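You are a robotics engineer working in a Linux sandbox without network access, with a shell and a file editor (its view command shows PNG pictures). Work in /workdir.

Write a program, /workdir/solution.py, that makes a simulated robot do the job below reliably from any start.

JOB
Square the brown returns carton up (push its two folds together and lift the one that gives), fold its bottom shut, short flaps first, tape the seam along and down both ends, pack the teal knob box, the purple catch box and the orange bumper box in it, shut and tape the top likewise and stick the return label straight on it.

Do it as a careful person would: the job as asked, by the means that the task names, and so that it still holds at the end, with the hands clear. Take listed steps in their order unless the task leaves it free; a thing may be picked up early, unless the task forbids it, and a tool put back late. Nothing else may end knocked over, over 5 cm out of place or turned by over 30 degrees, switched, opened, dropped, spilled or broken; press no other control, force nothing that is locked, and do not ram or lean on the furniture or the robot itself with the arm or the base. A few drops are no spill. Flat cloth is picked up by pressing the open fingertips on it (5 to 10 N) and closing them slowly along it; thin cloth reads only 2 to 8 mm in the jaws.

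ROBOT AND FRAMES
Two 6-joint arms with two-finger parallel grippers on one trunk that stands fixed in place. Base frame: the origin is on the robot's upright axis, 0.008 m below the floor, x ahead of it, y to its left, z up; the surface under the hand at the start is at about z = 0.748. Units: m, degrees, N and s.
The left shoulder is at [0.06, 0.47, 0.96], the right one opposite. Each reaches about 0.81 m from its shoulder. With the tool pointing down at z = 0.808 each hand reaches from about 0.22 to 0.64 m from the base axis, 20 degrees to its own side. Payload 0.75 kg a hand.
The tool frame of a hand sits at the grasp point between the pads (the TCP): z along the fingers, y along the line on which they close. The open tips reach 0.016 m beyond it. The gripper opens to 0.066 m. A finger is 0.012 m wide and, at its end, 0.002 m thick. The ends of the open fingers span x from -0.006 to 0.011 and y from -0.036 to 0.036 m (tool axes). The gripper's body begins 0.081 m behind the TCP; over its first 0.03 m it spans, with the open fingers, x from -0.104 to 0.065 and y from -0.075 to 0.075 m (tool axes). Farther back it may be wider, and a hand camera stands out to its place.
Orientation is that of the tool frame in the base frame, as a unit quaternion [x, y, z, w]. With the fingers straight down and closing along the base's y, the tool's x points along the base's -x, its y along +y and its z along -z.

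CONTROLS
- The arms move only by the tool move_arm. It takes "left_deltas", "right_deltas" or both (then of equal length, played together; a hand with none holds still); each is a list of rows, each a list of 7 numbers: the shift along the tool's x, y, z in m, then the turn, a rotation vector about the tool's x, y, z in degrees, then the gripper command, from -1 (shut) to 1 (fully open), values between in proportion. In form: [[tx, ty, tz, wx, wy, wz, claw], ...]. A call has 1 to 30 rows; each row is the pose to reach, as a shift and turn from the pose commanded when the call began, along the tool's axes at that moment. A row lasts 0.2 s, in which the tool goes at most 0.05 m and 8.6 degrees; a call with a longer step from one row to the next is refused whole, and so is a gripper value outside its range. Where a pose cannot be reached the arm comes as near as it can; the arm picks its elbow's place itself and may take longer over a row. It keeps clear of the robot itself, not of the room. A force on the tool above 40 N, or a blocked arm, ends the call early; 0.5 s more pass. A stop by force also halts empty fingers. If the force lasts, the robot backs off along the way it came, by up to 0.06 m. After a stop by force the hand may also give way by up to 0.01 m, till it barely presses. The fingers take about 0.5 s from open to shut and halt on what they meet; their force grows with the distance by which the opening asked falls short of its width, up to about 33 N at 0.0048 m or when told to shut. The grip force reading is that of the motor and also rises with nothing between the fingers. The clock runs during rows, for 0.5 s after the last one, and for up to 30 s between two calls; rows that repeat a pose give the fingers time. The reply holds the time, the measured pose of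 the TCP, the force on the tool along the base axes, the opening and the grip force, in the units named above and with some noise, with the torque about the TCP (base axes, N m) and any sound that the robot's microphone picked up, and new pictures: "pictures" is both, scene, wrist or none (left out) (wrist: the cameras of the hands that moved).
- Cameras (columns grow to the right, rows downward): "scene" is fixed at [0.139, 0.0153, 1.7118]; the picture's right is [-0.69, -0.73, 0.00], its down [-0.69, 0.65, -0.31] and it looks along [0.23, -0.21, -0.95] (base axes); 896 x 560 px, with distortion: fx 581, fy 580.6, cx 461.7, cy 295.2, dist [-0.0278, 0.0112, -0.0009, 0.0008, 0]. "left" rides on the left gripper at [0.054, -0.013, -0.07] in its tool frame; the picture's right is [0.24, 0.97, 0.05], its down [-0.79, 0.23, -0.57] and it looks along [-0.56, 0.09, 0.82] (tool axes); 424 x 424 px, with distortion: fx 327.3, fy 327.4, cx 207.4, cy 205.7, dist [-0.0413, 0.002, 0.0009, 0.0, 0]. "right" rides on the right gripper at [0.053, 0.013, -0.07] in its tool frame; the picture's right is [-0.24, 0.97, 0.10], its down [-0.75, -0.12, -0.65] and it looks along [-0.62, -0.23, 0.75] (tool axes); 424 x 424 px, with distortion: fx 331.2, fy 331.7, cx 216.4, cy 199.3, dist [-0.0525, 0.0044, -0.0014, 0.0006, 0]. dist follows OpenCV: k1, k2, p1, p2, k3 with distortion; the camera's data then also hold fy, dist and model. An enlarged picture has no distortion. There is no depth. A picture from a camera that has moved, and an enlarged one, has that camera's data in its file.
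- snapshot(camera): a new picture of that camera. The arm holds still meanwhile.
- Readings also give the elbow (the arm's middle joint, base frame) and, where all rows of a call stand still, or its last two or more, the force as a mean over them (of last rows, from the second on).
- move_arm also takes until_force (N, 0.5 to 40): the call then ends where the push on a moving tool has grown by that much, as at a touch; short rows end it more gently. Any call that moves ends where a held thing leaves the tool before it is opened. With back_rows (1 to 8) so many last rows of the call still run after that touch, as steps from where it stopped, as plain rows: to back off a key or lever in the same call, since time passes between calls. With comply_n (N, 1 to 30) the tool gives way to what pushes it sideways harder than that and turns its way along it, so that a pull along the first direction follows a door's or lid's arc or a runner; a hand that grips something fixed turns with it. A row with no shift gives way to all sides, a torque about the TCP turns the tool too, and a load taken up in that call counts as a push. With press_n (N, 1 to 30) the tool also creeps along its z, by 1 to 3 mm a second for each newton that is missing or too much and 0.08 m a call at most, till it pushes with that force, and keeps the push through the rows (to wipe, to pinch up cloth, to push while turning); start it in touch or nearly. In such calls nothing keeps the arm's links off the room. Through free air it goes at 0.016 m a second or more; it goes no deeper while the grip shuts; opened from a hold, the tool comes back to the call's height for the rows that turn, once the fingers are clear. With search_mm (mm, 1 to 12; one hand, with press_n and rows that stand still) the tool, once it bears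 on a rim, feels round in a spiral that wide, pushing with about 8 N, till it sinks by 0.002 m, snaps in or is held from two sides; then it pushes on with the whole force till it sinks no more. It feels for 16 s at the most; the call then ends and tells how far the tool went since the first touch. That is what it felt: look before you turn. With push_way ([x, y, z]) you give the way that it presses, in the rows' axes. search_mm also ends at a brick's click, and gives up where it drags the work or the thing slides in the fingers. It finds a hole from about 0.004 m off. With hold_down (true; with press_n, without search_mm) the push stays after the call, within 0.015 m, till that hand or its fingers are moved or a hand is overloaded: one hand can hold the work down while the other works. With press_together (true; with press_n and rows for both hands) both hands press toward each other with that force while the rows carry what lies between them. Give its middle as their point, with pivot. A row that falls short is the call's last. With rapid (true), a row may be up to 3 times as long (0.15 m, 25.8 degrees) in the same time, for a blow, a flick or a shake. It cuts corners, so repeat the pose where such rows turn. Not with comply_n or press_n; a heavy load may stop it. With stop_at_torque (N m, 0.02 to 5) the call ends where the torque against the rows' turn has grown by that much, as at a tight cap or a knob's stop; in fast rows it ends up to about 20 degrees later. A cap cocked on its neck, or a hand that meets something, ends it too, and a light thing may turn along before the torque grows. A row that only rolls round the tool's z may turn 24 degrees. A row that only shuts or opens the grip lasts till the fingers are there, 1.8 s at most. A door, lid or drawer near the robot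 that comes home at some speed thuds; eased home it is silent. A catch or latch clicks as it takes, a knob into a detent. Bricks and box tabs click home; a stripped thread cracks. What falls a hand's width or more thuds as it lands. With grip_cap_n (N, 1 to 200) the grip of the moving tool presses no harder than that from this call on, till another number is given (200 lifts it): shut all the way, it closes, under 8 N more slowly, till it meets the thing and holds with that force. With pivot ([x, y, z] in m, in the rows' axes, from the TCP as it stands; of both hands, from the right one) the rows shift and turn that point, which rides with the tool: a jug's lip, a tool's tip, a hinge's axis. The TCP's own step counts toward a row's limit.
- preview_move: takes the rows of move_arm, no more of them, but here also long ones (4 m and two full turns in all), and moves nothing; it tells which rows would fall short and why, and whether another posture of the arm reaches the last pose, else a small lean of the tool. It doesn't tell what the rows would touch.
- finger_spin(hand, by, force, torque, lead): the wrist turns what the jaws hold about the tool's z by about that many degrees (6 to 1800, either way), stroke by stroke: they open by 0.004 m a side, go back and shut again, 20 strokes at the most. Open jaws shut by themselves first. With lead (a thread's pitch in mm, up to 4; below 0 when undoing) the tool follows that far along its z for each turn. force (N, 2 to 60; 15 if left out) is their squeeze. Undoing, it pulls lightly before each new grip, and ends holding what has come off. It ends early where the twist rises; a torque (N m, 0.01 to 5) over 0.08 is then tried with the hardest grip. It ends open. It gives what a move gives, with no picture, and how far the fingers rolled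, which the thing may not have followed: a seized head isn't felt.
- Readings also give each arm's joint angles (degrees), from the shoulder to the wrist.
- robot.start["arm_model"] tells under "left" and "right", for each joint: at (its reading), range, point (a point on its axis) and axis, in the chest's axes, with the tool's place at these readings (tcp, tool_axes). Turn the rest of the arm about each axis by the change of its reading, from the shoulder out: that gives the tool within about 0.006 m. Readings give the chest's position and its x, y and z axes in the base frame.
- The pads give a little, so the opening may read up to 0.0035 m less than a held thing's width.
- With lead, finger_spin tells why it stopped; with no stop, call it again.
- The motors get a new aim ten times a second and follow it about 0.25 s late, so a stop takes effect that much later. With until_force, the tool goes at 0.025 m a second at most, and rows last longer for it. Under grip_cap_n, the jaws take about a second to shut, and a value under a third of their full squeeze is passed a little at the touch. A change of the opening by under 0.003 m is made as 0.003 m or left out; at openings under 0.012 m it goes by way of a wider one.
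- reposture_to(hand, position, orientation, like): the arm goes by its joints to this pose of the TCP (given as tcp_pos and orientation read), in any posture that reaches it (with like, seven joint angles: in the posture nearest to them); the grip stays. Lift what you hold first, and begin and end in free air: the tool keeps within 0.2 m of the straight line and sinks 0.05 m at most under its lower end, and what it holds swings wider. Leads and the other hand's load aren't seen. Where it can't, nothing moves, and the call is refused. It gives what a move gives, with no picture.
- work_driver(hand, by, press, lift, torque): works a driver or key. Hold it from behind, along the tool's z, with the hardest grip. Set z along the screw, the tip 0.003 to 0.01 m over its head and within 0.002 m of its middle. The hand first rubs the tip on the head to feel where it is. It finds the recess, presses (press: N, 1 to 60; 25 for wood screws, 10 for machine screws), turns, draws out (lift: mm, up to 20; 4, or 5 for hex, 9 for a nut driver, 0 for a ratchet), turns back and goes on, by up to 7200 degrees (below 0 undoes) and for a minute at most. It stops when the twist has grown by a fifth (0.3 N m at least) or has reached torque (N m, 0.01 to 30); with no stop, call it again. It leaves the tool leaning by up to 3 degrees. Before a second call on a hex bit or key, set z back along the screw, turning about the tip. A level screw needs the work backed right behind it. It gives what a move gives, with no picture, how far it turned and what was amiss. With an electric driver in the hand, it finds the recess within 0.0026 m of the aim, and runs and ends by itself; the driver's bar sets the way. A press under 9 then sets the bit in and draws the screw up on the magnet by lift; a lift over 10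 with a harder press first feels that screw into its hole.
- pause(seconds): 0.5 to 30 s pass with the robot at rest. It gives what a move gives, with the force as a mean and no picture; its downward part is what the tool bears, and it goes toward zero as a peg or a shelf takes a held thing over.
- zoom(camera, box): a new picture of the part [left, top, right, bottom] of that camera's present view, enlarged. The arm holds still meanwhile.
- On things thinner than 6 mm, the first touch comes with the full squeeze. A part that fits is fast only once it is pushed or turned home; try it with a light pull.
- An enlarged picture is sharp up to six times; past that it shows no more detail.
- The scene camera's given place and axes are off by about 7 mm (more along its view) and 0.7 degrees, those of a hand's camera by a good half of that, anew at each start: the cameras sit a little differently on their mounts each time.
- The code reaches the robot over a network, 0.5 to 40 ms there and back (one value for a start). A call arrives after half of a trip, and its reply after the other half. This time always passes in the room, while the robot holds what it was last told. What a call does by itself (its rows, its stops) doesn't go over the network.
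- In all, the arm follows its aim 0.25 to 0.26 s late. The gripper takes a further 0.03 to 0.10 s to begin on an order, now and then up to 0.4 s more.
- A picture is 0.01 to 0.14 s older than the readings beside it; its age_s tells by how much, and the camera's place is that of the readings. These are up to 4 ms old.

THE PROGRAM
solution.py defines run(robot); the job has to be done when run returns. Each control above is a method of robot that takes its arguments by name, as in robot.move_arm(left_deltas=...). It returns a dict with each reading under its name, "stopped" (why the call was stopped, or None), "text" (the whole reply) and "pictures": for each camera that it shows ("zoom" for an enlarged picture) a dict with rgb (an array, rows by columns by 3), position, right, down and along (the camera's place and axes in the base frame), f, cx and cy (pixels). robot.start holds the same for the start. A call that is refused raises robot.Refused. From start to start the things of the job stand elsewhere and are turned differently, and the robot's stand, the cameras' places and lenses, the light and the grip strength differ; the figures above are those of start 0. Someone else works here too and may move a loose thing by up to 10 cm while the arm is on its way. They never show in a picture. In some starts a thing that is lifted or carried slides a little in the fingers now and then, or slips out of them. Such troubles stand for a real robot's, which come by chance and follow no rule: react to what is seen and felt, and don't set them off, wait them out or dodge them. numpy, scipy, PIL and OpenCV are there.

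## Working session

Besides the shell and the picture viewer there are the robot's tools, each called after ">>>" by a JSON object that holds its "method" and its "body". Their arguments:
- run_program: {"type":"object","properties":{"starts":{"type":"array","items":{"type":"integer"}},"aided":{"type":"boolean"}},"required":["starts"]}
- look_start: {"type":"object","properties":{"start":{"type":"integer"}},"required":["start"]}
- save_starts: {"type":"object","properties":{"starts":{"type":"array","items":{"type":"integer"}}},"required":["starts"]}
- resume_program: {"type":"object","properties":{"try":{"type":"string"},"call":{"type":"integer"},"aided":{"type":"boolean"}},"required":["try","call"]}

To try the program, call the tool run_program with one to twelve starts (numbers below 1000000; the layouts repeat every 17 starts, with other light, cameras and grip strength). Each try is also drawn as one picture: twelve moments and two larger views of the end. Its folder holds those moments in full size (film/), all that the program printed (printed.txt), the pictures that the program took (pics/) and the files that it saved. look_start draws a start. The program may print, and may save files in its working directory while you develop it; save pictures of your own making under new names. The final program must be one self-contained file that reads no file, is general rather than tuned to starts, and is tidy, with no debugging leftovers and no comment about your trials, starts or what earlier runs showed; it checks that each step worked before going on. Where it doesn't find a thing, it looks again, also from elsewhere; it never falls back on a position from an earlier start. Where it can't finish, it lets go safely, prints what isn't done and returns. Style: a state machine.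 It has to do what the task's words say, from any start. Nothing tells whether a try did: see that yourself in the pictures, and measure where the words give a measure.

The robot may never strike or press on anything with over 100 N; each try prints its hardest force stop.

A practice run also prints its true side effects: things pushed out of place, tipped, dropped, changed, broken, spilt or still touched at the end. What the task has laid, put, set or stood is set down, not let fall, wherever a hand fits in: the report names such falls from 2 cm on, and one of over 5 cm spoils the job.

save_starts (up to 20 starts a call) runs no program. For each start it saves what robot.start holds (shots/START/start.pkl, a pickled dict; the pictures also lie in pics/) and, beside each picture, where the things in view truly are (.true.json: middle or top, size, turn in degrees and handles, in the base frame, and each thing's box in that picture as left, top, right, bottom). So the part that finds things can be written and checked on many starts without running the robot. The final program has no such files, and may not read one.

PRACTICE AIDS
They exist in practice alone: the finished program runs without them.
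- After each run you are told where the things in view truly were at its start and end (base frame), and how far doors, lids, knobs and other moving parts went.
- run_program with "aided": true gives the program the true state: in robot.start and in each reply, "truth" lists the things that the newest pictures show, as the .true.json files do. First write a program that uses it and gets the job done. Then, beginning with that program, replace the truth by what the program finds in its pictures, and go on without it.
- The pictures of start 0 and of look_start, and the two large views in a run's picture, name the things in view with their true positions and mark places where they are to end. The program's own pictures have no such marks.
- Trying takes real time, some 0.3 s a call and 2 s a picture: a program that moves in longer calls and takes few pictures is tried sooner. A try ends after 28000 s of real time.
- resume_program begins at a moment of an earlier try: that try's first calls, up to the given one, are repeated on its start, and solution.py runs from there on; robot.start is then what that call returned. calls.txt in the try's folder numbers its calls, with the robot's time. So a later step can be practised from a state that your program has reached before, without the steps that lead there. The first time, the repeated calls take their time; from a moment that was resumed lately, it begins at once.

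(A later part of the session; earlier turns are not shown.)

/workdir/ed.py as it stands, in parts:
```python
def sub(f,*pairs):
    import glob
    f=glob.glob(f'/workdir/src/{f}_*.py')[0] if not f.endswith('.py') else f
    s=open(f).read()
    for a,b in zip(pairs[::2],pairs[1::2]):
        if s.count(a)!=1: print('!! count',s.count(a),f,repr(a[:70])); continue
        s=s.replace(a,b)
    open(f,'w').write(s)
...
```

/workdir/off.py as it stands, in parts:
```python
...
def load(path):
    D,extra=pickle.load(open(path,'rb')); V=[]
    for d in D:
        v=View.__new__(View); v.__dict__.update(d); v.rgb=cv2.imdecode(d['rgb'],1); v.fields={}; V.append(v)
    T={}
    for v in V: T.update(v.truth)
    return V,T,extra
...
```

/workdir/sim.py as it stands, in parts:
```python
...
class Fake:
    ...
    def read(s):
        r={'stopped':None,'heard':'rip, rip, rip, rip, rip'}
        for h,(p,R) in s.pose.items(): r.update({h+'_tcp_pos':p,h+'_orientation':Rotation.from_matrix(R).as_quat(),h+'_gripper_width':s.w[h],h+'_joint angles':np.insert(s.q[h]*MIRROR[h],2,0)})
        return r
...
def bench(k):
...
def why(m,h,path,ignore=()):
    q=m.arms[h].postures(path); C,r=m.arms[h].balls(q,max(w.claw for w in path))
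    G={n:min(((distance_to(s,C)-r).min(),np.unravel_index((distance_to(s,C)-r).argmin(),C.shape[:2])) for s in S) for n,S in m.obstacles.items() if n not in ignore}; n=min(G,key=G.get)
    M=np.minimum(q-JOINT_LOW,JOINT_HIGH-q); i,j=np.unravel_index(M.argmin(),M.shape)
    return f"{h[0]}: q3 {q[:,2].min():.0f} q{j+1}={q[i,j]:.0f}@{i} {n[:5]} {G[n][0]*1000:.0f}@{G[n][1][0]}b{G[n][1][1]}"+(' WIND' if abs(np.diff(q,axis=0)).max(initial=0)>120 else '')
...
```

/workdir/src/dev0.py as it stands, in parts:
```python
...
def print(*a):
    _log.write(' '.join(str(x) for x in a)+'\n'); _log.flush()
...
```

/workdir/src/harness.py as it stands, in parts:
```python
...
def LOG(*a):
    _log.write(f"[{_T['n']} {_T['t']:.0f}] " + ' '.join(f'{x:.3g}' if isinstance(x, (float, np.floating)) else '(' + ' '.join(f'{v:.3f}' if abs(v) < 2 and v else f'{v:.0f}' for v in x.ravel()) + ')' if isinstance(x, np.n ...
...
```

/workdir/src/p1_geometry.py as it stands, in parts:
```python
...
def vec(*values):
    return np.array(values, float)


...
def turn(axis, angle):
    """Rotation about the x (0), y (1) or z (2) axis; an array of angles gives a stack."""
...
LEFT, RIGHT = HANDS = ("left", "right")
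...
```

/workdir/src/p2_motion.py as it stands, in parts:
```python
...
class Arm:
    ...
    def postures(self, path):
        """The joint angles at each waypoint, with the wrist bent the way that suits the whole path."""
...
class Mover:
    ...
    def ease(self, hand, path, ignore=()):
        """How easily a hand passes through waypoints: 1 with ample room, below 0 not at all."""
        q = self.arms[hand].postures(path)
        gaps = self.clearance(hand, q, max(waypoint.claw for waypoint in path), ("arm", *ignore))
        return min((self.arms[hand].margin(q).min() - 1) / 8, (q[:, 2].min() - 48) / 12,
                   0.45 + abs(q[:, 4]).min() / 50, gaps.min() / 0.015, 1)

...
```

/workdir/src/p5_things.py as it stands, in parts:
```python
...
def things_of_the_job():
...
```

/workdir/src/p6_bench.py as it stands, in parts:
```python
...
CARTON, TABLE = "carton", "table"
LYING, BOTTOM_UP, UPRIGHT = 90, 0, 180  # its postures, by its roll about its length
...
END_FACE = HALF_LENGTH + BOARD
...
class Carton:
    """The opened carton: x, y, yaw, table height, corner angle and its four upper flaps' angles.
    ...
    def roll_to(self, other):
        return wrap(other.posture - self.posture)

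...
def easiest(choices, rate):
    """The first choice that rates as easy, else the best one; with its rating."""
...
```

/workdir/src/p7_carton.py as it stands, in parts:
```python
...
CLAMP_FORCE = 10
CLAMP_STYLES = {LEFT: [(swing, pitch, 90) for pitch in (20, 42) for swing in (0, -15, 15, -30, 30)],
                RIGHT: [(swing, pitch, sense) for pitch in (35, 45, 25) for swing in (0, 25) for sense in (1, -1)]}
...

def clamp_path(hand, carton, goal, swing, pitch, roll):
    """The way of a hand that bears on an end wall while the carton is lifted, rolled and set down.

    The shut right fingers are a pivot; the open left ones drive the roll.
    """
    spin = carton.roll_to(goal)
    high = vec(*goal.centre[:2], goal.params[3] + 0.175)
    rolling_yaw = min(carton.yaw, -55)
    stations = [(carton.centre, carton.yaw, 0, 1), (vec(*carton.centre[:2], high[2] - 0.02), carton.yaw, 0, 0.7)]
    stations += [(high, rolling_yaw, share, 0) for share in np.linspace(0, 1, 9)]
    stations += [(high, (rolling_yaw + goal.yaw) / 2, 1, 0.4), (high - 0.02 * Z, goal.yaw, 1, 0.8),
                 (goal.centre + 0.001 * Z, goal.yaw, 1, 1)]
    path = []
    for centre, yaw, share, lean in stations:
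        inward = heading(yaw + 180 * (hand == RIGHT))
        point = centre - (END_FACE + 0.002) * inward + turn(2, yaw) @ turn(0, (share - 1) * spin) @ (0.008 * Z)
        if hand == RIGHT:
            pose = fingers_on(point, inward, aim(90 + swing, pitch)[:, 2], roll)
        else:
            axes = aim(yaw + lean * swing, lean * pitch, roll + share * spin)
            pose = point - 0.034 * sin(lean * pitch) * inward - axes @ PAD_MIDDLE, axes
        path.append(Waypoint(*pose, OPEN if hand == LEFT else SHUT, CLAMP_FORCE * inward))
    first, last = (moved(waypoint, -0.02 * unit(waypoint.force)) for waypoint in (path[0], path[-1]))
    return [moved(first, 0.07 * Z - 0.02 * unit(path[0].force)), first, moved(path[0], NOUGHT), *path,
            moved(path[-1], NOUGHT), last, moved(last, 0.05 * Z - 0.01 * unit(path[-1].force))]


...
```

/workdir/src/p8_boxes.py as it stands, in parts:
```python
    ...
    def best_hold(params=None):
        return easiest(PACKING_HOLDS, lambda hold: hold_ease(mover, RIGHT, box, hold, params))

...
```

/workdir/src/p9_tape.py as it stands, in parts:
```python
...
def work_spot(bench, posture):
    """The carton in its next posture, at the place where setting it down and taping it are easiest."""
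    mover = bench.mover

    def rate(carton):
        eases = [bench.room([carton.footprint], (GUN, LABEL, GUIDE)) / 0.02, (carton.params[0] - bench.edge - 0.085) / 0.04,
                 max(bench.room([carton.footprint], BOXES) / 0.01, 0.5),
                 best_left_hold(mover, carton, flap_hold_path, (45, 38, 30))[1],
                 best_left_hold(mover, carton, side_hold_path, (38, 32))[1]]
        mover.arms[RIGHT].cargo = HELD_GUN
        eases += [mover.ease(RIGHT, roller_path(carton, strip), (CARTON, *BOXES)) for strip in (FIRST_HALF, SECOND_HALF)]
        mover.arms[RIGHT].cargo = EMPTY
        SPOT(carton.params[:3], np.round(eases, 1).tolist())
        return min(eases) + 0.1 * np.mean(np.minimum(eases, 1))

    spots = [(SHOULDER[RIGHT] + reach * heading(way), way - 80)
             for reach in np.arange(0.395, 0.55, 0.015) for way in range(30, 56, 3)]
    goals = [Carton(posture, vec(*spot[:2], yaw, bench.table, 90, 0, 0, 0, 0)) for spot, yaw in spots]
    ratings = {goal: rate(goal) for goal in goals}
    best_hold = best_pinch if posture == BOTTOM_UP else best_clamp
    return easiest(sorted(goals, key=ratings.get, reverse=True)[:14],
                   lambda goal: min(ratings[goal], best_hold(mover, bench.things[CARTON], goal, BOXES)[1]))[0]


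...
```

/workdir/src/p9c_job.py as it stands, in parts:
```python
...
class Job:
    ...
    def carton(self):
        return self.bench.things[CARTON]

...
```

View /workdir/v/a.jpg

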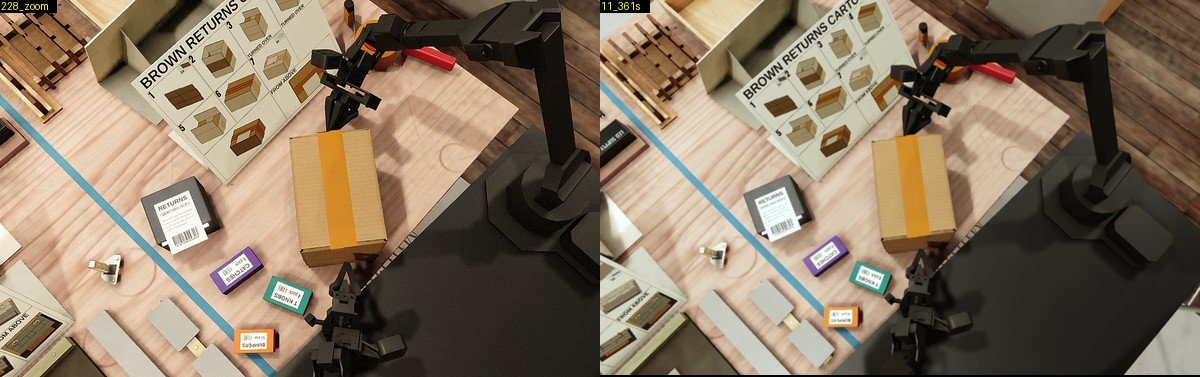

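```bash
cd /workdir && export OMP_NUM_THREADS=1 OPENBLAS_NUM_THREADS=1; cat >> sim.py <<'E'
def state(path):
    import io
    class U(pickle.Unpickler):
        def persistent_load(s,k):
            if k[0]=='robot': return None
            if k[0]=='g': return globals()[k[1]]
            if k[0]=='img': return np.zeros(k[1],np.uint8)
            t=things_of_the_job()[k[1]]; t.params=k[2]; return t
    return U(open(path,'rb')).load()[2]
E
cat > /tmp/t.py <<'E'
exec(open('/workdir/sim.py').read())
j=state('runs/074_start0/state_182.pkl'); b,m=j.bench,j.mover
c=j.carton; g=Carton(UPRIGHT,vec(0.387,-0.176,-38,0.749,90,0,0,0,0))
for st in CLAMP_STYLES[LEFT]:
    p=clamp_path(LEFT,c,g,*st); print(st,round(m.ease(LEFT,p,(CARTON,)),2),why(m,LEFT,p,(CARTON,)),p[1].place)
for st in CLAMP_STYLES[RIGHT][:4]:
    p=clamp_path(RIGHT,c,g,*st); print(st,round(m.ease(RIGHT,p,(CARTON,)),2),why(m,RIGHT,p,(CARTON,)))
print(m.arms[LEFT].offset)
import json
k=[json.loads(l) for l in open('runs/074_start0/kp.txt')]; print(np.array([r[2] for r in k if r[0]==LEFT][-1]))
E
python3 /tmp/t.py; grep -n "^18[78]" runs/074_start0/calls.txt | cut -c1-400
```

```text
(0, 20, 90) -1.72 l: q3 95 q2=47@16 shoul -26@18b11 [ 0.221 -0.09   0.868]
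(-15, 20, 90) -0.87 l: q3 102 q2=44@16 shoul -13@18b15 [ 0.22  -0.089  0.868]
(15, 20, 90) -2.81 l: q3 81 q2=53@16 shoul -42@18b11 [ 0.221 -0.09   0.868]
(-30, 20, 90) -1.15 l: q3 105 q2=43@16 teal  -17@18b3 [ 0.22  -0.089  0.868]
(30, 20, 90) -3.41 l: q3 61 q2=61@16 shoul -51@18b11 [ 0.222 -0.09   0.868]
(0, 42, 90) -10.48 l: q3 88 q6=-259@13 shoul -19@18b11 [ 0.212 -0.083  0.868]
(-15, 42, 90) -10.48 l: q3 96 q6=-259@13 shoul -9@18b11 [ 0.211 -0.083  0.868]
(15, 42, 90) -1.3 l: q3 77 q6=177@0 shoul -20@18b3 [ 0.212 -0.084  0.868]
(-30, 42, 90) -10.48 l: q3 98 q6=-259@13 teal  6@18b2 [ 0.211 -0.082  0.868]
(30, 42, 90) -1.74 l: q3 61 q6=172@0 shoul -26@18b3 [ 0.213 -0.084  0.868]
(0, 35, 1) 1 r: q3 82 q2=48@18 leafl 37@18b8
(0, 35, -1) 1 r: q3 83 q2=48@18 table 16@18b17
(25, 35, 1) 1 r: q3 75 q2=48@18 leafl 35@18b8
(25, 35, -1) 1 r: q3 76 q2=48@18 leafl 36@18b11
[-0.005 -0.182  0.014 -0.665 -0.629 -2.621]
[-87.169  22.353 110.728 -62.601 -36.89  136.935]
187:187 359.9 s move_arm
188:188 360.6 s reposture_to
```

```bash
cd /workdir && export OMP_NUM_THREADS=1 OPENBLAS_NUM_THREADS=1; cat > _e.py <<'E'
from ed import *
sub('p7','def clamp_path(hand, carton, goal, swing, pitch, roll):','def clamp_path(hand, carton, goal, swing, pitch, sense):','    spin = carton.roll_to(goal)\n','',
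'''        point = centre - (END_FACE + 0.002) * inward + turn(2, yaw) @ turn(0, (share - 1) * spin) @ (0.008 * Z)
''','''        point = centre - (END_FACE + 0.002) * inward
''','[:, 2], roll)','[:, 2], sense)','roll + share * spin)','sense * (90 - 180 * share))',
'[(swing, pitch, 90) for pitch in (20, 42) for swing in (0, -15, 15, -30, 30)]','[(swing, pitch, sense) for pitch in (42, 55, 20) for swing in (0, -15, -30, 15) for sense in (1, -1)]')
E
python3 _e.py; echo > _e.py; cat > /tmp/t.py <<'E'
exec(open('/workdir/sim.py').read())
j=state('runs/074_start0/state_182.pkl'); b,m=j.bench,j.mover
c=j.carton
for g in (vec(0.387,-0.176,-38),vec(0.42,-0.13,-40)):
  g=Carton(UPRIGHT,vec(*g,0.749,90,0,0,0,0))
  for st in CLAMP_STYLES[LEFT][:16]:
    p=clamp_path(LEFT,c,g,*st); e=m.ease(LEFT,p,(CARTON,*BOXES))
    if e>-2: print(st,round(e,2),why(m,LEFT,p,(CARTON,*BOXES)))
p=clamp_path(LEFT,c,g,-15,42,1); print(m.arms[LEFT].postures(p)[[2,4,5,9,13,14,15,16]].round())
p=clamp_path(LEFT,c,g,-15,42,-1); print(m.arms[LEFT].postures(p)[[2,4,5,9,13,14,15,16]].round())
E
python3 /tmp/t.py
```

```text
(0, 42, -1) -1.8 l: q3 88 q6=173@19 shoul -27@18b8
(-15, 42, -1) -0.99 l: q3 95 q6=176@19 shoul -15@18b8
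(-30, 42, -1) -1.26 l: q3 98 q6=180@19 shoul 11@18b8
(15, 42, 1) -1.8 l: q3 77 q6=178@0 shoul -27@18b11
(15, 42, -1) -1.8 l: q3 78 q6=170@15 shoul -27@16b8
(0, 42, -1) 0.22 l: q3 90 q6=165@19 shoul 3@18b8
(-15, 42, -1) 0.67 l: q3 97 q6=157@19 shoul 17@1b1
(-30, 42, -1) 0.57 l: q3 100 q4=-148@0 shoul 22@1b1
(15, 42, 1) -0.96 l: q3 77 q6=178@0 shoul -9@18b11
(15, 42, -1) -0.8 l: q3 79 q6=165@19 shoul -12@18b8
(-30, 55, -1) 0.44 l: q3 90 q4=-170@2 shoul 25@1b0
[[ -81.   29.   96.   64.   24.    7.]
 [ -84.   29.   99.   95.   31.  -26.]
 [ -63.   33.  115.  171.   59.  -85.]
 [ -63.   32.  116.  171.   58. -175.]
 [ -62.   33.  116.  172.   59. -266.]
 [ -65.   24.  115.  159.   33. -255.]
 [ -68.   22.  108.  111.   14. -210.]
 [ -66.   34.  105.  129.   11. -227.]]
[[ -80.   29.   97. -115.  -23.    7.]
 [ -83.   28.  100.  -84.  -31.  -27.]
 [ -62.   33.  116.   -8.  -59.  -86.]
 [ -63.   32.  116.   -9.  -58.    5.]
 [ -63.   33.  115.   -9.  -59.   95.]
 [ -66.   24.  115.  -23.  -33.  106.]
 [ -69.   22.  107.  -71.  -15.  151.]
 [ -67.   34.  105.  -54.  -11.  135.]]
```

```bash
cd /workdir && export OMP_NUM_THREADS=1 OPENBLAS_NUM_THREADS=1; cat > _e.py <<'E'
from ed import *
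sub('p7','[(swing, pitch, sense) for pitch in (42, 55, 20) for swing in (0, -15, -30, 15) for sense in (1, -1)]','[(swing, pitch, sense) for pitch in (42, 20) for swing in (-15, 0, -30, -8, -22) for sense in (-1, 1)]')
sub('p9','''    return easiest(sorted(goals, key=ratings.get, reverse=True)[:14],
                   lambda goal: min(ratings[goal], best_hold(mover, bench.things[CARTON], goal, BOXES)[1]))[0]
''','''    best, best_ease = None, -np.inf
    for goal in sorted(goals, key=ratings.get, reverse=True):
        if best_ease < min(ratings[goal], 0.6):
            ease = min(ratings[goal], best_hold(mover, bench.things[CARTON], goal, BOXES)[1])
            best, best_ease = max((best, best_ease), (goal, ease), key=lambda pair: pair[1])
    LOG("spot ease", best_ease, ratings[best])
    return best
''')
E
./B FOLD_SHORT runs/074_start0/state_182.pkl
```

```text
built
```

>>> {"method": "resume_program", "body": {"try": "074_start0", "call": 182, "aided": true}}

```text
start 0: the program ran to its end; ended at 471 s after 60 calls; force stops 0; side effects: none; picture: runs/075_start0/film.png
truly, at the start (base frame, m): brown returns carton middle [0.357, -0.201, 0.75], turned -76.0 degrees; teal knob box middle [0.276, 0.021, 0.766], turned 25.0 degrees; brown returns carton inside top [0.313, -0.212, 0.826], turned -76.0 degrees; purple catch box middle [0.389, 0.064, 0.765], turned 85.0 degrees; orange bumper box middle [0.256, 0.129, 0.763], turned 48.0 degrees; return label middle [0.53, 0.081, 0.823], turned -108.0 degrees; door panel middle [0.395, 0.228, 0.763], turned 4.0 degrees; door panel middle [0.26, 0.218, 0.763], turned 4.0 degrees; label feeder middle [0.554, 0.073, 0.785], turned -108.0 degrees; brown returns carton front bottom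 flap middle [0.27, -0.223, 0.75], turned to 0.0 degrees (shut 90.0, open 0.0); brown returns carton left bottom flap middle [0.266, -0.188, 0.756], turned to 0.0 degrees (shut 90.0, open 0.0); brown returns carton left wall middle [0.348, -0.167, 0.756], turned to 2.0 degrees (shut 90.0, open 0.0); brown returns carton back wall middle [0.393, -0.346, 0.759], turned to 178.0 degrees (shut 90.0, open 0.0); brown returns carton back bottom flap middle [0.307, -0.368, 0.759], turned to 0.0 degrees (shut 90.0, open 0.0); brown returns carton left top flap middle [0.43, -0.146, 0.756], turned to 0.0 degrees (shut 90.0, open 0.0); brown returns carton front top flap middle [0.443, -0.179, 0.75], turned to 0.0 degrees (shut 90.0, open 0.0)
truly, at the end (base frame, m): brown returns carton middle [0.432, -0.11, 0.8], turned -33.0 degrees; teal knob box middle [0.379, -0.138, 0.772], turned 55.0 degrees; purple catch box middle [0.428, -0.173, 0.771], turned 57.0 degrees; orange bumper box middle [0.406, -0.151, 0.803], turned 57.0 degrees; return label middle [0.53, 0.081, 0.823], turned -108.0 degrees; brown returns carton front top flap middle [0.433, -0.109, 0.889], turned to -1.4 degrees (shut 90.0, open 0.0); brown returns carton back top flap middle [0.348, -0.238, 0.889], turned to 1.0 degrees (shut 90.0, open 0.0); brown returns carton left top flap middle [0.297, -0.114, 0.885], turned to 1.2 degrees (shut 90.0, open 0.0); brown returns carton right top flap middle [0.484, -0.235, 0.885], turned to -0.0 degrees (shut 90.0, open 0.0); brown returns carton back wall middle [0.348, -0.239, 0.8], turned to 89.4 degrees (shut 90.0, open 0.0); brown returns carton left wall middle [0.296, -0.114, 0.8], turned to 90.6 degrees (shut 90.0, open 0.0); brown returns carton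 right wall middle [0.484, -0.235, 0.8], turned to 90.6 degrees (shut 90.0, open 0.0); brown returns carton front bottom flap middle [0.412, -0.142, 0.75], turned to 90.3 degrees (shut 90.0, open 0.0); brown returns carton left bottom flap middle [0.328, -0.135, 0.753], turned to 90.0 degrees (shut 90.0, open 0.0); brown returns carton back bottom flap middle [0.369, -0.206, 0.75], turned to 90.3 degrees (shut 90.0, open 0.0); brown returns carton right bottom flap middle [0.452, -0.214, 0.753], turned to 90.0 degrees (shut 90.0, open 0.0)
truly, parts that move: brown returns carton front bottom flap turns from 90 (shut) to 0 (open) degrees: 0 at the start, 0 to 90.4 on the way, 90.3 at the end; brown returns carton left bottom flap turns from 90 (shut) to 0 (open) degrees: 0 at the start, 0 to 92.1 on the way, 90 at the end; brown returns carton left wall turns from 90 (shut) to 0 (open) degrees: 2 at the start, 2 to 90.6 on the way, 90.6 at the end; brown returns carton back wall turns from 90 (shut) to 0 (open) degrees: 178 at the start, 89.4 to 178 on the way, 89.4 at the end; brown returns carton back bottom flap turns from 90 (shut) to 0 (open) degrees: 0 at the start, 0 to 90.4 on the way, 90.3 at the end; brown returns carton left top flap turns from 90 (shut) to 0 (open) degrees: 0 at the start, 0 to 1.2 on the way, 1.2 at the end; brown returns carton front top flap turns from 90 (shut) to 0 (open) degrees: 0 at the start, -1.5 to 0.6 on the way, -1.4 at the end; brown returns carton right bottom flap turns from 90 (shut) to 0 (open) degrees: 91.5 at the start, 90 to 91.5 on the way, 90 at the end
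```

```bash
cd /workdir && W=200 ./L
```

```text
## runs/075_start0
[182 352] ==== STATE TURN_OVER
[182 352] spot ease 0.478 0.669
[182 352] spot (0.398 -0.166 -38 0.749)
[187 362] carton (0.339 -0.175 -37 0.749 90 92 90 92 90) 0.372 | BB=90 BT=2 FB=90 LB=92 LW=90 RB=92 [0.294, -0.238, 0.874] y-37.0 t90
[191 370] T [2,0,8] [-6,-1,1] | BB=90 FB=90 LB=92 LW=91 RB=91 [0.288, -0.232, 0.904] y-39.0 t85
[193 372] T [-5,1,-7] [-6,2,5] | BB=90 FB=90 LB=92 LW=91 RB=91 [0.33, -0.206, 0.927] y-56.0 t90
[195 376] T [1,1,-5] [-5,0,4] | BB=90 FB=90 LB=92 LW=91 RB=91 [0.389, -0.172, 0.848] y-54.0 t2
[197 380] T [1,0,1] [-5,-1,4] | BB=90 FB=90 LB=91 LW=91 RB=91 [0.46, -0.121, 0.91] y-55.0 t90
[199 383] T [10,0,11] [-4,-6,-1] | BB=90 LB=91 LW=91 RB=91 [0.451, -0.103, 0.896] y-40.0 t99
[201 386] T [-5,-12,17] [-2,0,6] | BB=90 FB=90 LB=91 LW=91 RB=91 [0.431, -0.11, 0.8] y-32.0 t90
[206 395] carton (0.390 -0.176 -33 0.749 89 0.081 1.440 0.525 0.851) 0.329 | LW=91 [0.432, -0.11, 0.8] y-33.0 t90
[206 395] ==== STATE PACK
[209 401] find teal knob box (0.277 0.020 25 0.749 0.972) 0.678 | [0.276, 0.021, 0.766] 25.0
[214 411] carton (0.390 -0.176 -33 0.749 89 0.081 0.883 0.984 1.204) 0.308 | BB=90 FB=90 LB=91 LW=91 RB=91 [0.432, -0.11, 0.8] y-33.0 t90
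[216 416] T [0,1,3] [3,1,5] | BB=90 FB=90 LB=91 LW=91 RB=91 [0.433, -0.11, 0.8] y-33.0 t90
[218 422] ==== STATE PACK
[221 426] find purple catch box (0.390 0.063 85 0.749 0.977) 0.709 | [0.389, 0.064, 0.765] 85.0
[226 437] carton (0.390 -0.176 -33 0.749 89 0.083 -0.407 0.950 1.387) 0.342 | BB=90 FB=90 LB=90 LW=91 RB=90 [0.432, -0.11, 0.8] y-33.0 t90
[228 442] T [0,1,3] [5,2,6] | BB=90 FB=90 LB=90 LW=91 RB=90 [0.432, -0.11, 0.8] y-33.0 t90
[230 447] ==== STATE PACK
[233 451] find orange bumper box (0.257 0.129 48 0.749 0.976) 0.655 | [0.256, 0.129, 0.763] 48.0
[238 462] carton (0.390 -0.175 -33 0.749 89 0.083 -1.136 1.079 1.124) 0.331 | BB=90 FB=90 LB=90 LW=91 RB=90 [0.432, -0.11, 0.8] y-33.0 t90
[240 467] T [0,1,3] [0,0,-1] | BB=90 FB=90 LB=90 LW=91 RB=90 [0.432, -0.11, 0.8] y-33.0 t90
[242 471] ==== STATE FOLD_SHORT
```

```bash
cd /workdir && cat src/p9b_label.py; ./B DONE runs/075_start0/state_242.pkl
```

```text
# ---------------------------------------------------------------- the label

LABEL_GRIP = vec(-0.046, 0.026, 0)  # from its middle: the corner that overhangs the feeder


def label_pick_path(params):
    origin, axes = pose_of(params)
    grip = Waypoint(origin + axes @ LABEL_GRIP + LABEL_HEIGHT * Z, aim(params[2] - 50, 25, 90), -0.2)
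    back = -0.03 * heading(params[2] - 50)
    return [moved(grip, 1.5 * back + 0.08 * Z), moved(grip, back), grip]


def take_label(bench):
    mover = bench.mover
    mover.go(0.05, 2, **bench.approach(LABEL, lambda: {LEFT: label_pick_path(bench.things[LABEL].params)}))
    mover.grip(LEFT, SHUT, 3, grip_cap_n=200)
    mover.shift(0.035, left=0.1 * Z - 0.025 * heading(bench.things[LABEL].params[2]))
    mover.arms[LEFT].cargo = Cargo(LABEL, 0, np.array([(-0.02, -0.02, 0.05, 0.06)]))
    TRACE(mover, bench, True, mover.arms[LEFT].pose[0])


def stick_label(bench):
    mover = bench.mover

    def plan():
        carton = bench.things[CARTON]
        low = Waypoint(carton.top(-0.046, 0.051, 0.022), aim(carton.yaw - 50, 0, 90), SHUT)
        press = Waypoint(carton.top(0.04, 0.025), aim(carton.yaw + 110, 50), -0.5, -6 * Z)
        return {LEFT: [moved(low, 0.1 * Z), low], RIGHT: [moved(press, 0.1 * Z - 0.1 * carton.across), moved(press, 0.03 * Z), press]}

    paths = bench.approach(CARTON, plan)
    carton = bench.things[CARTON]
    for hand in HANDS:
        mover.go(0.05, 2, **{hand: paths[hand]})
        TRACE(mover, bench, True, carton.top())
    mover.grip(LEFT, -0.5)
    mover.arms[LEFT].cargo = EMPTY
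    mover.shift(0.04, left=-0.04 * heading(carton.yaw - 50))
    mover.shift(left=0.08 * Z + 0.08 * carton.across, right=0.03 * Z)
    TRACE(mover, bench, True, carton.top())


built
```

>>> {"method": "resume_program", "body": {"try": "075_start0", "call": 242, "aided": true}}

```text
start 0: the program ran to its end; ended at 495 s after 17 calls; force stops 2, the hardest at 58 N; side effects: w knob box was dropped, not set down; teal knob box was let fall 9 cm into its place; picture: runs/076_start0/film.png
truly, at the start (base frame, m): brown returns carton middle [0.357, -0.201, 0.75], turned -76.0 degrees; teal knob box middle [0.276, 0.021, 0.766], turned 25.0 degrees; brown returns carton inside top [0.313, -0.212, 0.826], turned -76.0 degrees; purple catch box middle [0.389, 0.064, 0.765], turned 85.0 degrees; orange bumper box middle [0.256, 0.129, 0.763], turned 48.0 degrees; return label middle [0.53, 0.081, 0.823], turned -108.0 degrees; door panel middle [0.395, 0.228, 0.763], turned 4.0 degrees; door panel middle [0.26, 0.218, 0.763], turned 4.0 degrees; label feeder middle [0.554, 0.073, 0.785], turned -108.0 degrees; brown returns carton front bottom flap middle [0.27, -0.223, 0.75], turned to 0.0 degrees (shut 90.0, open 0.0); brown returns carton left bottom flap middle [0.266, -0.188, 0.756], turned to 0.0 degrees (shut 90.0, open 0.0); brown returns carton left wall middle [0.348, -0.167, 0.756], turned to 2.0 degrees (shut 90.0, open 0.0); brown returns carton back wall middle [0.393, -0.346, 0.759], turned to 178.0 degrees (shut 90.0, open 0.0); brown returns carton back bottom flap middle [0.307, -0.368, 0.759], turned to 0.0 degrees (shut 90.0, open 0.0); brown returns carton left top flap middle [0.43, -0.146, 0.756], turned to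 0.0 degrees (shut 90.0, open 0.0); brown returns carton front top flap middle [0.443, -0.179, 0.75], turned to 0.0 degrees (shut 90.0, open 0.0)
truly, at the end (base frame, m): brown returns carton middle [0.416, -0.076, 0.8], turned -29.0 degrees; teal knob box middle [0.389, -0.12, 0.769], turned 57.0 degrees; brown returns carton inside top [0.378, -0.143, 0.756], turned -29.0 degrees; purple catch box middle [0.389, 0.064, 0.765], turned 85.0 degrees; orange bumper box middle [0.255, 0.134, 0.763], turned 53.0 degrees; return label middle [0.53, 0.081, 0.823], turned -108.0 degrees; door panel middle [0.259, 0.221, 0.763], turned 4.0 degrees; door panel middle [0.395, 0.228, 0.763], turned 4.0 degrees; brown returns carton left top flap middle [0.28, -0.088, 0.885], turned to 1.5 degrees (shut 90.0, open 0.0); brown returns carton left wall middle [0.28, -0.088, 0.8], turned to 90.6 degrees (shut 90.0, open 0.0); brown returns carton front top flap middle [0.415, -0.077, 0.889], turned to 1.2 degrees (shut 90.0, open 0.0); brown returns carton left bottom flap middle [0.313, -0.107, 0.753], turned to 89.7 degrees (shut 90.0, open 0.0); brown returns carton front bottom flap middle [0.397, -0.109, 0.75], turned to 90.0 degrees (shut 90.0, open 0.0); plain stile middle [0.362, 0.326, 0.757], turned -176.0 degrees; label feeder middle [0.554, 0.073, 0.785], turned -108.0 degrees; brown returns carton back bottom flap middle [0.357, -0.176, 0.75], turned to 90.0 degrees (shut 90.0, open 0.0)
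truly, parts that move: brown returns carton front bottom flap turns from 90 (shut) to 0 (open) degrees: 0 at the start, 0 to 90.4 on the way, 90 at the end; brown returns carton left bottom flap turns from 90 (shut) to 0 (open) degrees: 0 at the start, 0 to 92.1 on the way, 89.7 at the end; brown returns carton left wall turns from 90 (shut) to 0 (open) degrees: 2 at the start, 2 to 90.6 on the way, 90.6 at the end; brown returns carton back wall turns from 90 (shut) to 0 (open) degrees: 178 at the start, 89.4 to 178 on the way, 89.4 at the end; brown returns carton back bottom flap turns from 90 (shut) to 0 (open) degrees: 0 at the start, 0 to 90.4 on the way, 90 at the end; brown returns carton left top flap turns from 90 (shut) to 0 (open) degrees: 0 at the start, 0 to 1.5 on the way, 1.5 at the end; brown returns carton front top flap turns from 90 (shut) to 0 (open) degrees: 0 at the start, -1.1 to 1.2 on the way, 1.2 at the end; brown returns carton right bottom flap turns from 90 (shut) to 0 (open) degrees: 91.5 at the start, 89.7 to 91.5 on the way, 89.7 at the end
```

```bash
cd /workdir && W=200 ./L | sed -e 's/[BFLR]B=9[0-9] //g; s/LW=9[01] //'
```

```text
## runs/076_start0
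[242 473] ==== STATE FOLD_SHORT
[245 477] carton (0.374 -0.148 -27 0.749 88 -3 4 -5 7) 0.234 | BT=7 [0.416, -0.076, 0.8] y-30.0 t90
[249 482] carton (0.378 -0.143 -30 0.749 89 -1.389 4 0.450 6) 0.328 | BT=7 [0.416, -0.076, 0.8] y-29.0 t90
[252 488] carton (0.378 -0.144 -30 0.749 89 -1.365 5 1.034 7) 0.347 | BT=7 [0.416, -0.076, 0.8] y-29.0 t90
[254 491] T [-4,-2,-6] [-135,277,-73] | [0.416, -0.076, 0.8] y-29.0 t90
[256 493] T [-4,-2,-6] [-131,280,-60] | [0.416, -0.076, 0.8] y-29.0 t90
[257 494]   !! {'right hand out of reach, approached as far as the arm can': 'row 1 (row 1: the arm is stretched; short by 0.007 m and 0.0 degrees)'}
[258 495] FAIL play:386 < _play2:2173 < go:408 < fold_flap:1644 < fold_short:2058 < run:2190 Setback('a move fell short')
[259 495] T | [0.416, -0.076, 0.8] y-29.0 t90
```

```bash
cd /workdir; ./B DONE runs/074_start0/state_182.pkl
```

```text
built
```

>>> {"method": "resume_program", "body": {"try": "074_start0", "call": 182, "aided": true}}

```text
start 0: the program ran to its end; ended at 385 s after 19 calls; force stops 1, the hardest at 40 N; side effects: w carton right is still touched; w carton left top is still touched; picture: runs/077_start0/film.png
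truly, at the start (base frame, m): brown returns carton middle [0.357, -0.201, 0.75], turned -76.0 degrees; teal knob box middle [0.276, 0.021, 0.766], turned 25.0 degrees; brown returns carton inside top [0.313, -0.212, 0.826], turned -76.0 degrees; purple catch box middle [0.389, 0.064, 0.765], turned 85.0 degrees; orange bumper box middle [0.256, 0.129, 0.763], turned 48.0 degrees; return label middle [0.53, 0.081, 0.823], turned -108.0 degrees; door panel middle [0.395, 0.228, 0.763], turned 4.0 degrees; door panel middle [0.26, 0.218, 0.763], turned 4.0 degrees; label feeder middle [0.554, 0.073, 0.785], turned -108.0 degrees; brown returns carton front bottom flap middle [0.27, -0.223, 0.75], turned to 0.0 degrees (shut 90.0, open 0.0); brown returns carton left bottom flap middle [0.266, -0.188, 0.756], turned to 0.0 degrees (shut 90.0, open 0.0); brown returns carton left wall middle [0.348, -0.167, 0.756], turned to 2.0 degrees (shut 90.0, open 0.0); brown returns carton back wall middle [0.393, -0.346, 0.759], turned to 178.0 degrees (shut 90.0, open 0.0); brown returns carton back bottom flap middle [0.307, -0.368, 0.759], turned to 0.0 degrees (shut 90.0, open 0.0); brown returns carton left top flap middle [0.43, -0.146, 0.756], turned to 0.0 degrees (shut 90.0, open 0.0); brown returns carton front top flap middle [0.443, -0.179, 0.75], turned to 0.0 degrees (shut 90.0, open 0.0)
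truly, at the end (base frame, m): brown returns carton middle [0.439, -0.104, 0.8], turned -42.0 degrees; teal knob box middle [0.276, 0.021, 0.766], turned 25.0 degrees; brown returns carton inside top [0.388, -0.16, 0.756], turned -42.0 degrees; purple catch box middle [0.389, 0.064, 0.765], turned 85.0 degrees; orange bumper box middle [0.256, 0.129, 0.763], turned 48.0 degrees; return label middle [0.53, 0.081, 0.823], turned -108.0 degrees; brown returns carton left top flap middle [0.318, -0.098, 0.88], turned to 30.0 degrees (shut 90.0, open 0.0); brown returns carton right wall middle [0.47, -0.235, 0.8], turned to 90.5 degrees (shut 90.0, open 0.0); brown returns carton right top flap middle [0.469, -0.235, 0.885], turned to 1.3 degrees (shut 90.0, open 0.0); brown returns carton left wall middle [0.304, -0.085, 0.8], turned to 90.5 degrees (shut 90.0, open 0.0); brown returns carton right bottom flap middle [0.442, -0.209, 0.754], turned to 90.2 degrees (shut 90.0, open 0.0); brown returns carton front top flap middle [0.439, -0.104, 0.889], turned to 0.6 degrees (shut 90.0, open 0.0); brown returns carton back top flap middle [0.335, -0.216, 0.889], turned to 0.8 degrees (shut 90.0, open 0.0); brown returns carton left bottom flap middle [0.332, -0.111, 0.754], turned to 90.2 degrees (shut 90.0, open 0.0); brown returns carton front bottom flap middle [0.414, -0.132, 0.75], turned to 90.3 degrees (shut 90.0, open 0.0); brown returns carton back wall middle [0.335, -0.216, 0.8], turned to 89.5 degrees (shut 90.0, open 0.0)
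truly, parts that move: brown returns carton front bottom flap turns from 90 (shut) to 0 (open) degrees: 0 at the start, 0 to 90.4 on the way, 90.3 at the end; brown returns carton left bottom flap turns from 90 (shut) to 0 (open) degrees: 0 at the start, 0 to 92.1 on the way, 90.2 at the end; brown returns carton left wall turns from 90 (shut) to 0 (open) degrees: 2 at the start, 2 to 90.6 on the way, 90.5 at the end; brown returns carton back wall turns from 90 (shut) to 0 (open) degrees: 178 at the start, 89.4 to 178 on the way, 89.5 at the end; brown returns carton back bottom flap turns from 90 (shut) to 0 (open) degrees: 0 at the start, 0 to 90.4 on the way, 90.3 at the end; brown returns carton left top flap turns from 90 (shut) to 0 (open) degrees: 0 at the start, 0 to 30 on the way, 30 at the end; brown returns carton front top flap turns from 90 (shut) to 0 (open) degrees: 0 at the start, 0 to 0.7 on the way, 0.6 at the end; brown returns carton right bottom flap turns from 90 (shut) to 0 (open) degrees: 91.5 at the start, 90.2 to 91.5 on the way, 90.2 at the end
```

```bash
cd /workdir && W=200 ./L FOLD_SHORT | sed -e 's/[BFLR]B=9[0-9] //g; s/LW=9[01] //'
```

```text
## runs/077_start0
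```

```bash
cd /workdir && W=230 ./L | sed -e 's/[BFLR]B=9[0-9] //g; s/LW=9[01] //' | tail -9; for r in 075 077; do grep "^\[\(196\|198\|200\)" runs/${r}_start0/readings.txt | cut -c1-110; done; ./P 077_start0 3 400 197 199 201
```

```text
[187 362] carton (0.339 -0.176 -37 0.749 90 92 90 92 90) 0.382 | BT=2 [0.294, -0.238, 0.874] y-37.0 t90
[191 370] T [2,1,7] [-5,-2,1] | [0.288, -0.236, 0.904] y-37.0 t85
[193 372] T [-4,1,-6] [-5,2,5] | [0.331, -0.206, 0.927] y-56.0 t89
[195 376] T [1,2,-6] [-6,0,4] | [0.388, -0.172, 0.848] y-54.0 t2
[197 380] T [1,0,1] [-5,-1,3] | [0.459, -0.121, 0.91] y-55.0 t91
[199 383] T [9,0,11] [-4,-7,-1] | LT=2 [0.449, -0.104, 0.893] y-39.0 t96
[200 385]   !! {'stopped': 'stopped in row 10 (left hand): the force on the tool passed its limit at 40 N (the readings are from after the stop); the commanded pose is now the measured one', 'stopped in row 10 (left hand)': 'the f
[200 385] FAIL play:382 < _play2:2173 < go:408 < go:1589 < carry:1598 < set_up:2024 < turn_over:2082 < run:2190 Setback('the move was stopped: stopped in row 10 (left hand): the force on the tool passed its limit at 40 N (the read
[201 385] T | LT=30 [0.439, -0.104, 0.8] y-42.0 t90
[196, [0.3193, -0.0608, 0.9213], [-8.3, 14.3, 3.8], 0.066, [0.4633, -0.2721, 0.9384], [12.4, -7.7, -3.2], 0.0]
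[198, [0.2906, -0.0727, 0.9211], [-10.5, 10.1, 1.1], 0.0653, [0.4921, -0.2535, 0.9133], [1.4, -7.9, -0.8], 0.0
[200, [0.2767, -0.0805, 0.8261], [-13.5, 20.8, 10.0], 0.0658, [0.4932, -0.2476, 0.8176], [6.1, -8.1, 5.5], 0.0
[196, [0.3193, -0.0607, 0.9213], [-8.4, 14.9, 2.8], 0.066, [0.4631, -0.2721, 0.9381], [13.2, -8.3, -3.4], 0.0]
[198, [0.2901, -0.073, 0.9213], [-10.7, 8.4, 1.1], 0.0655, [0.4919, -0.2538, 0.9127], [-1.3, -7.4, 0.1], 0.0]
[200, [0.3081, -0.0825, 0.8863], [0.9, -1.8, 1.0], 0.066, [0.4858, -0.2427, 0.8323], [7.1, 1.5, -6.3], 0.0]
```

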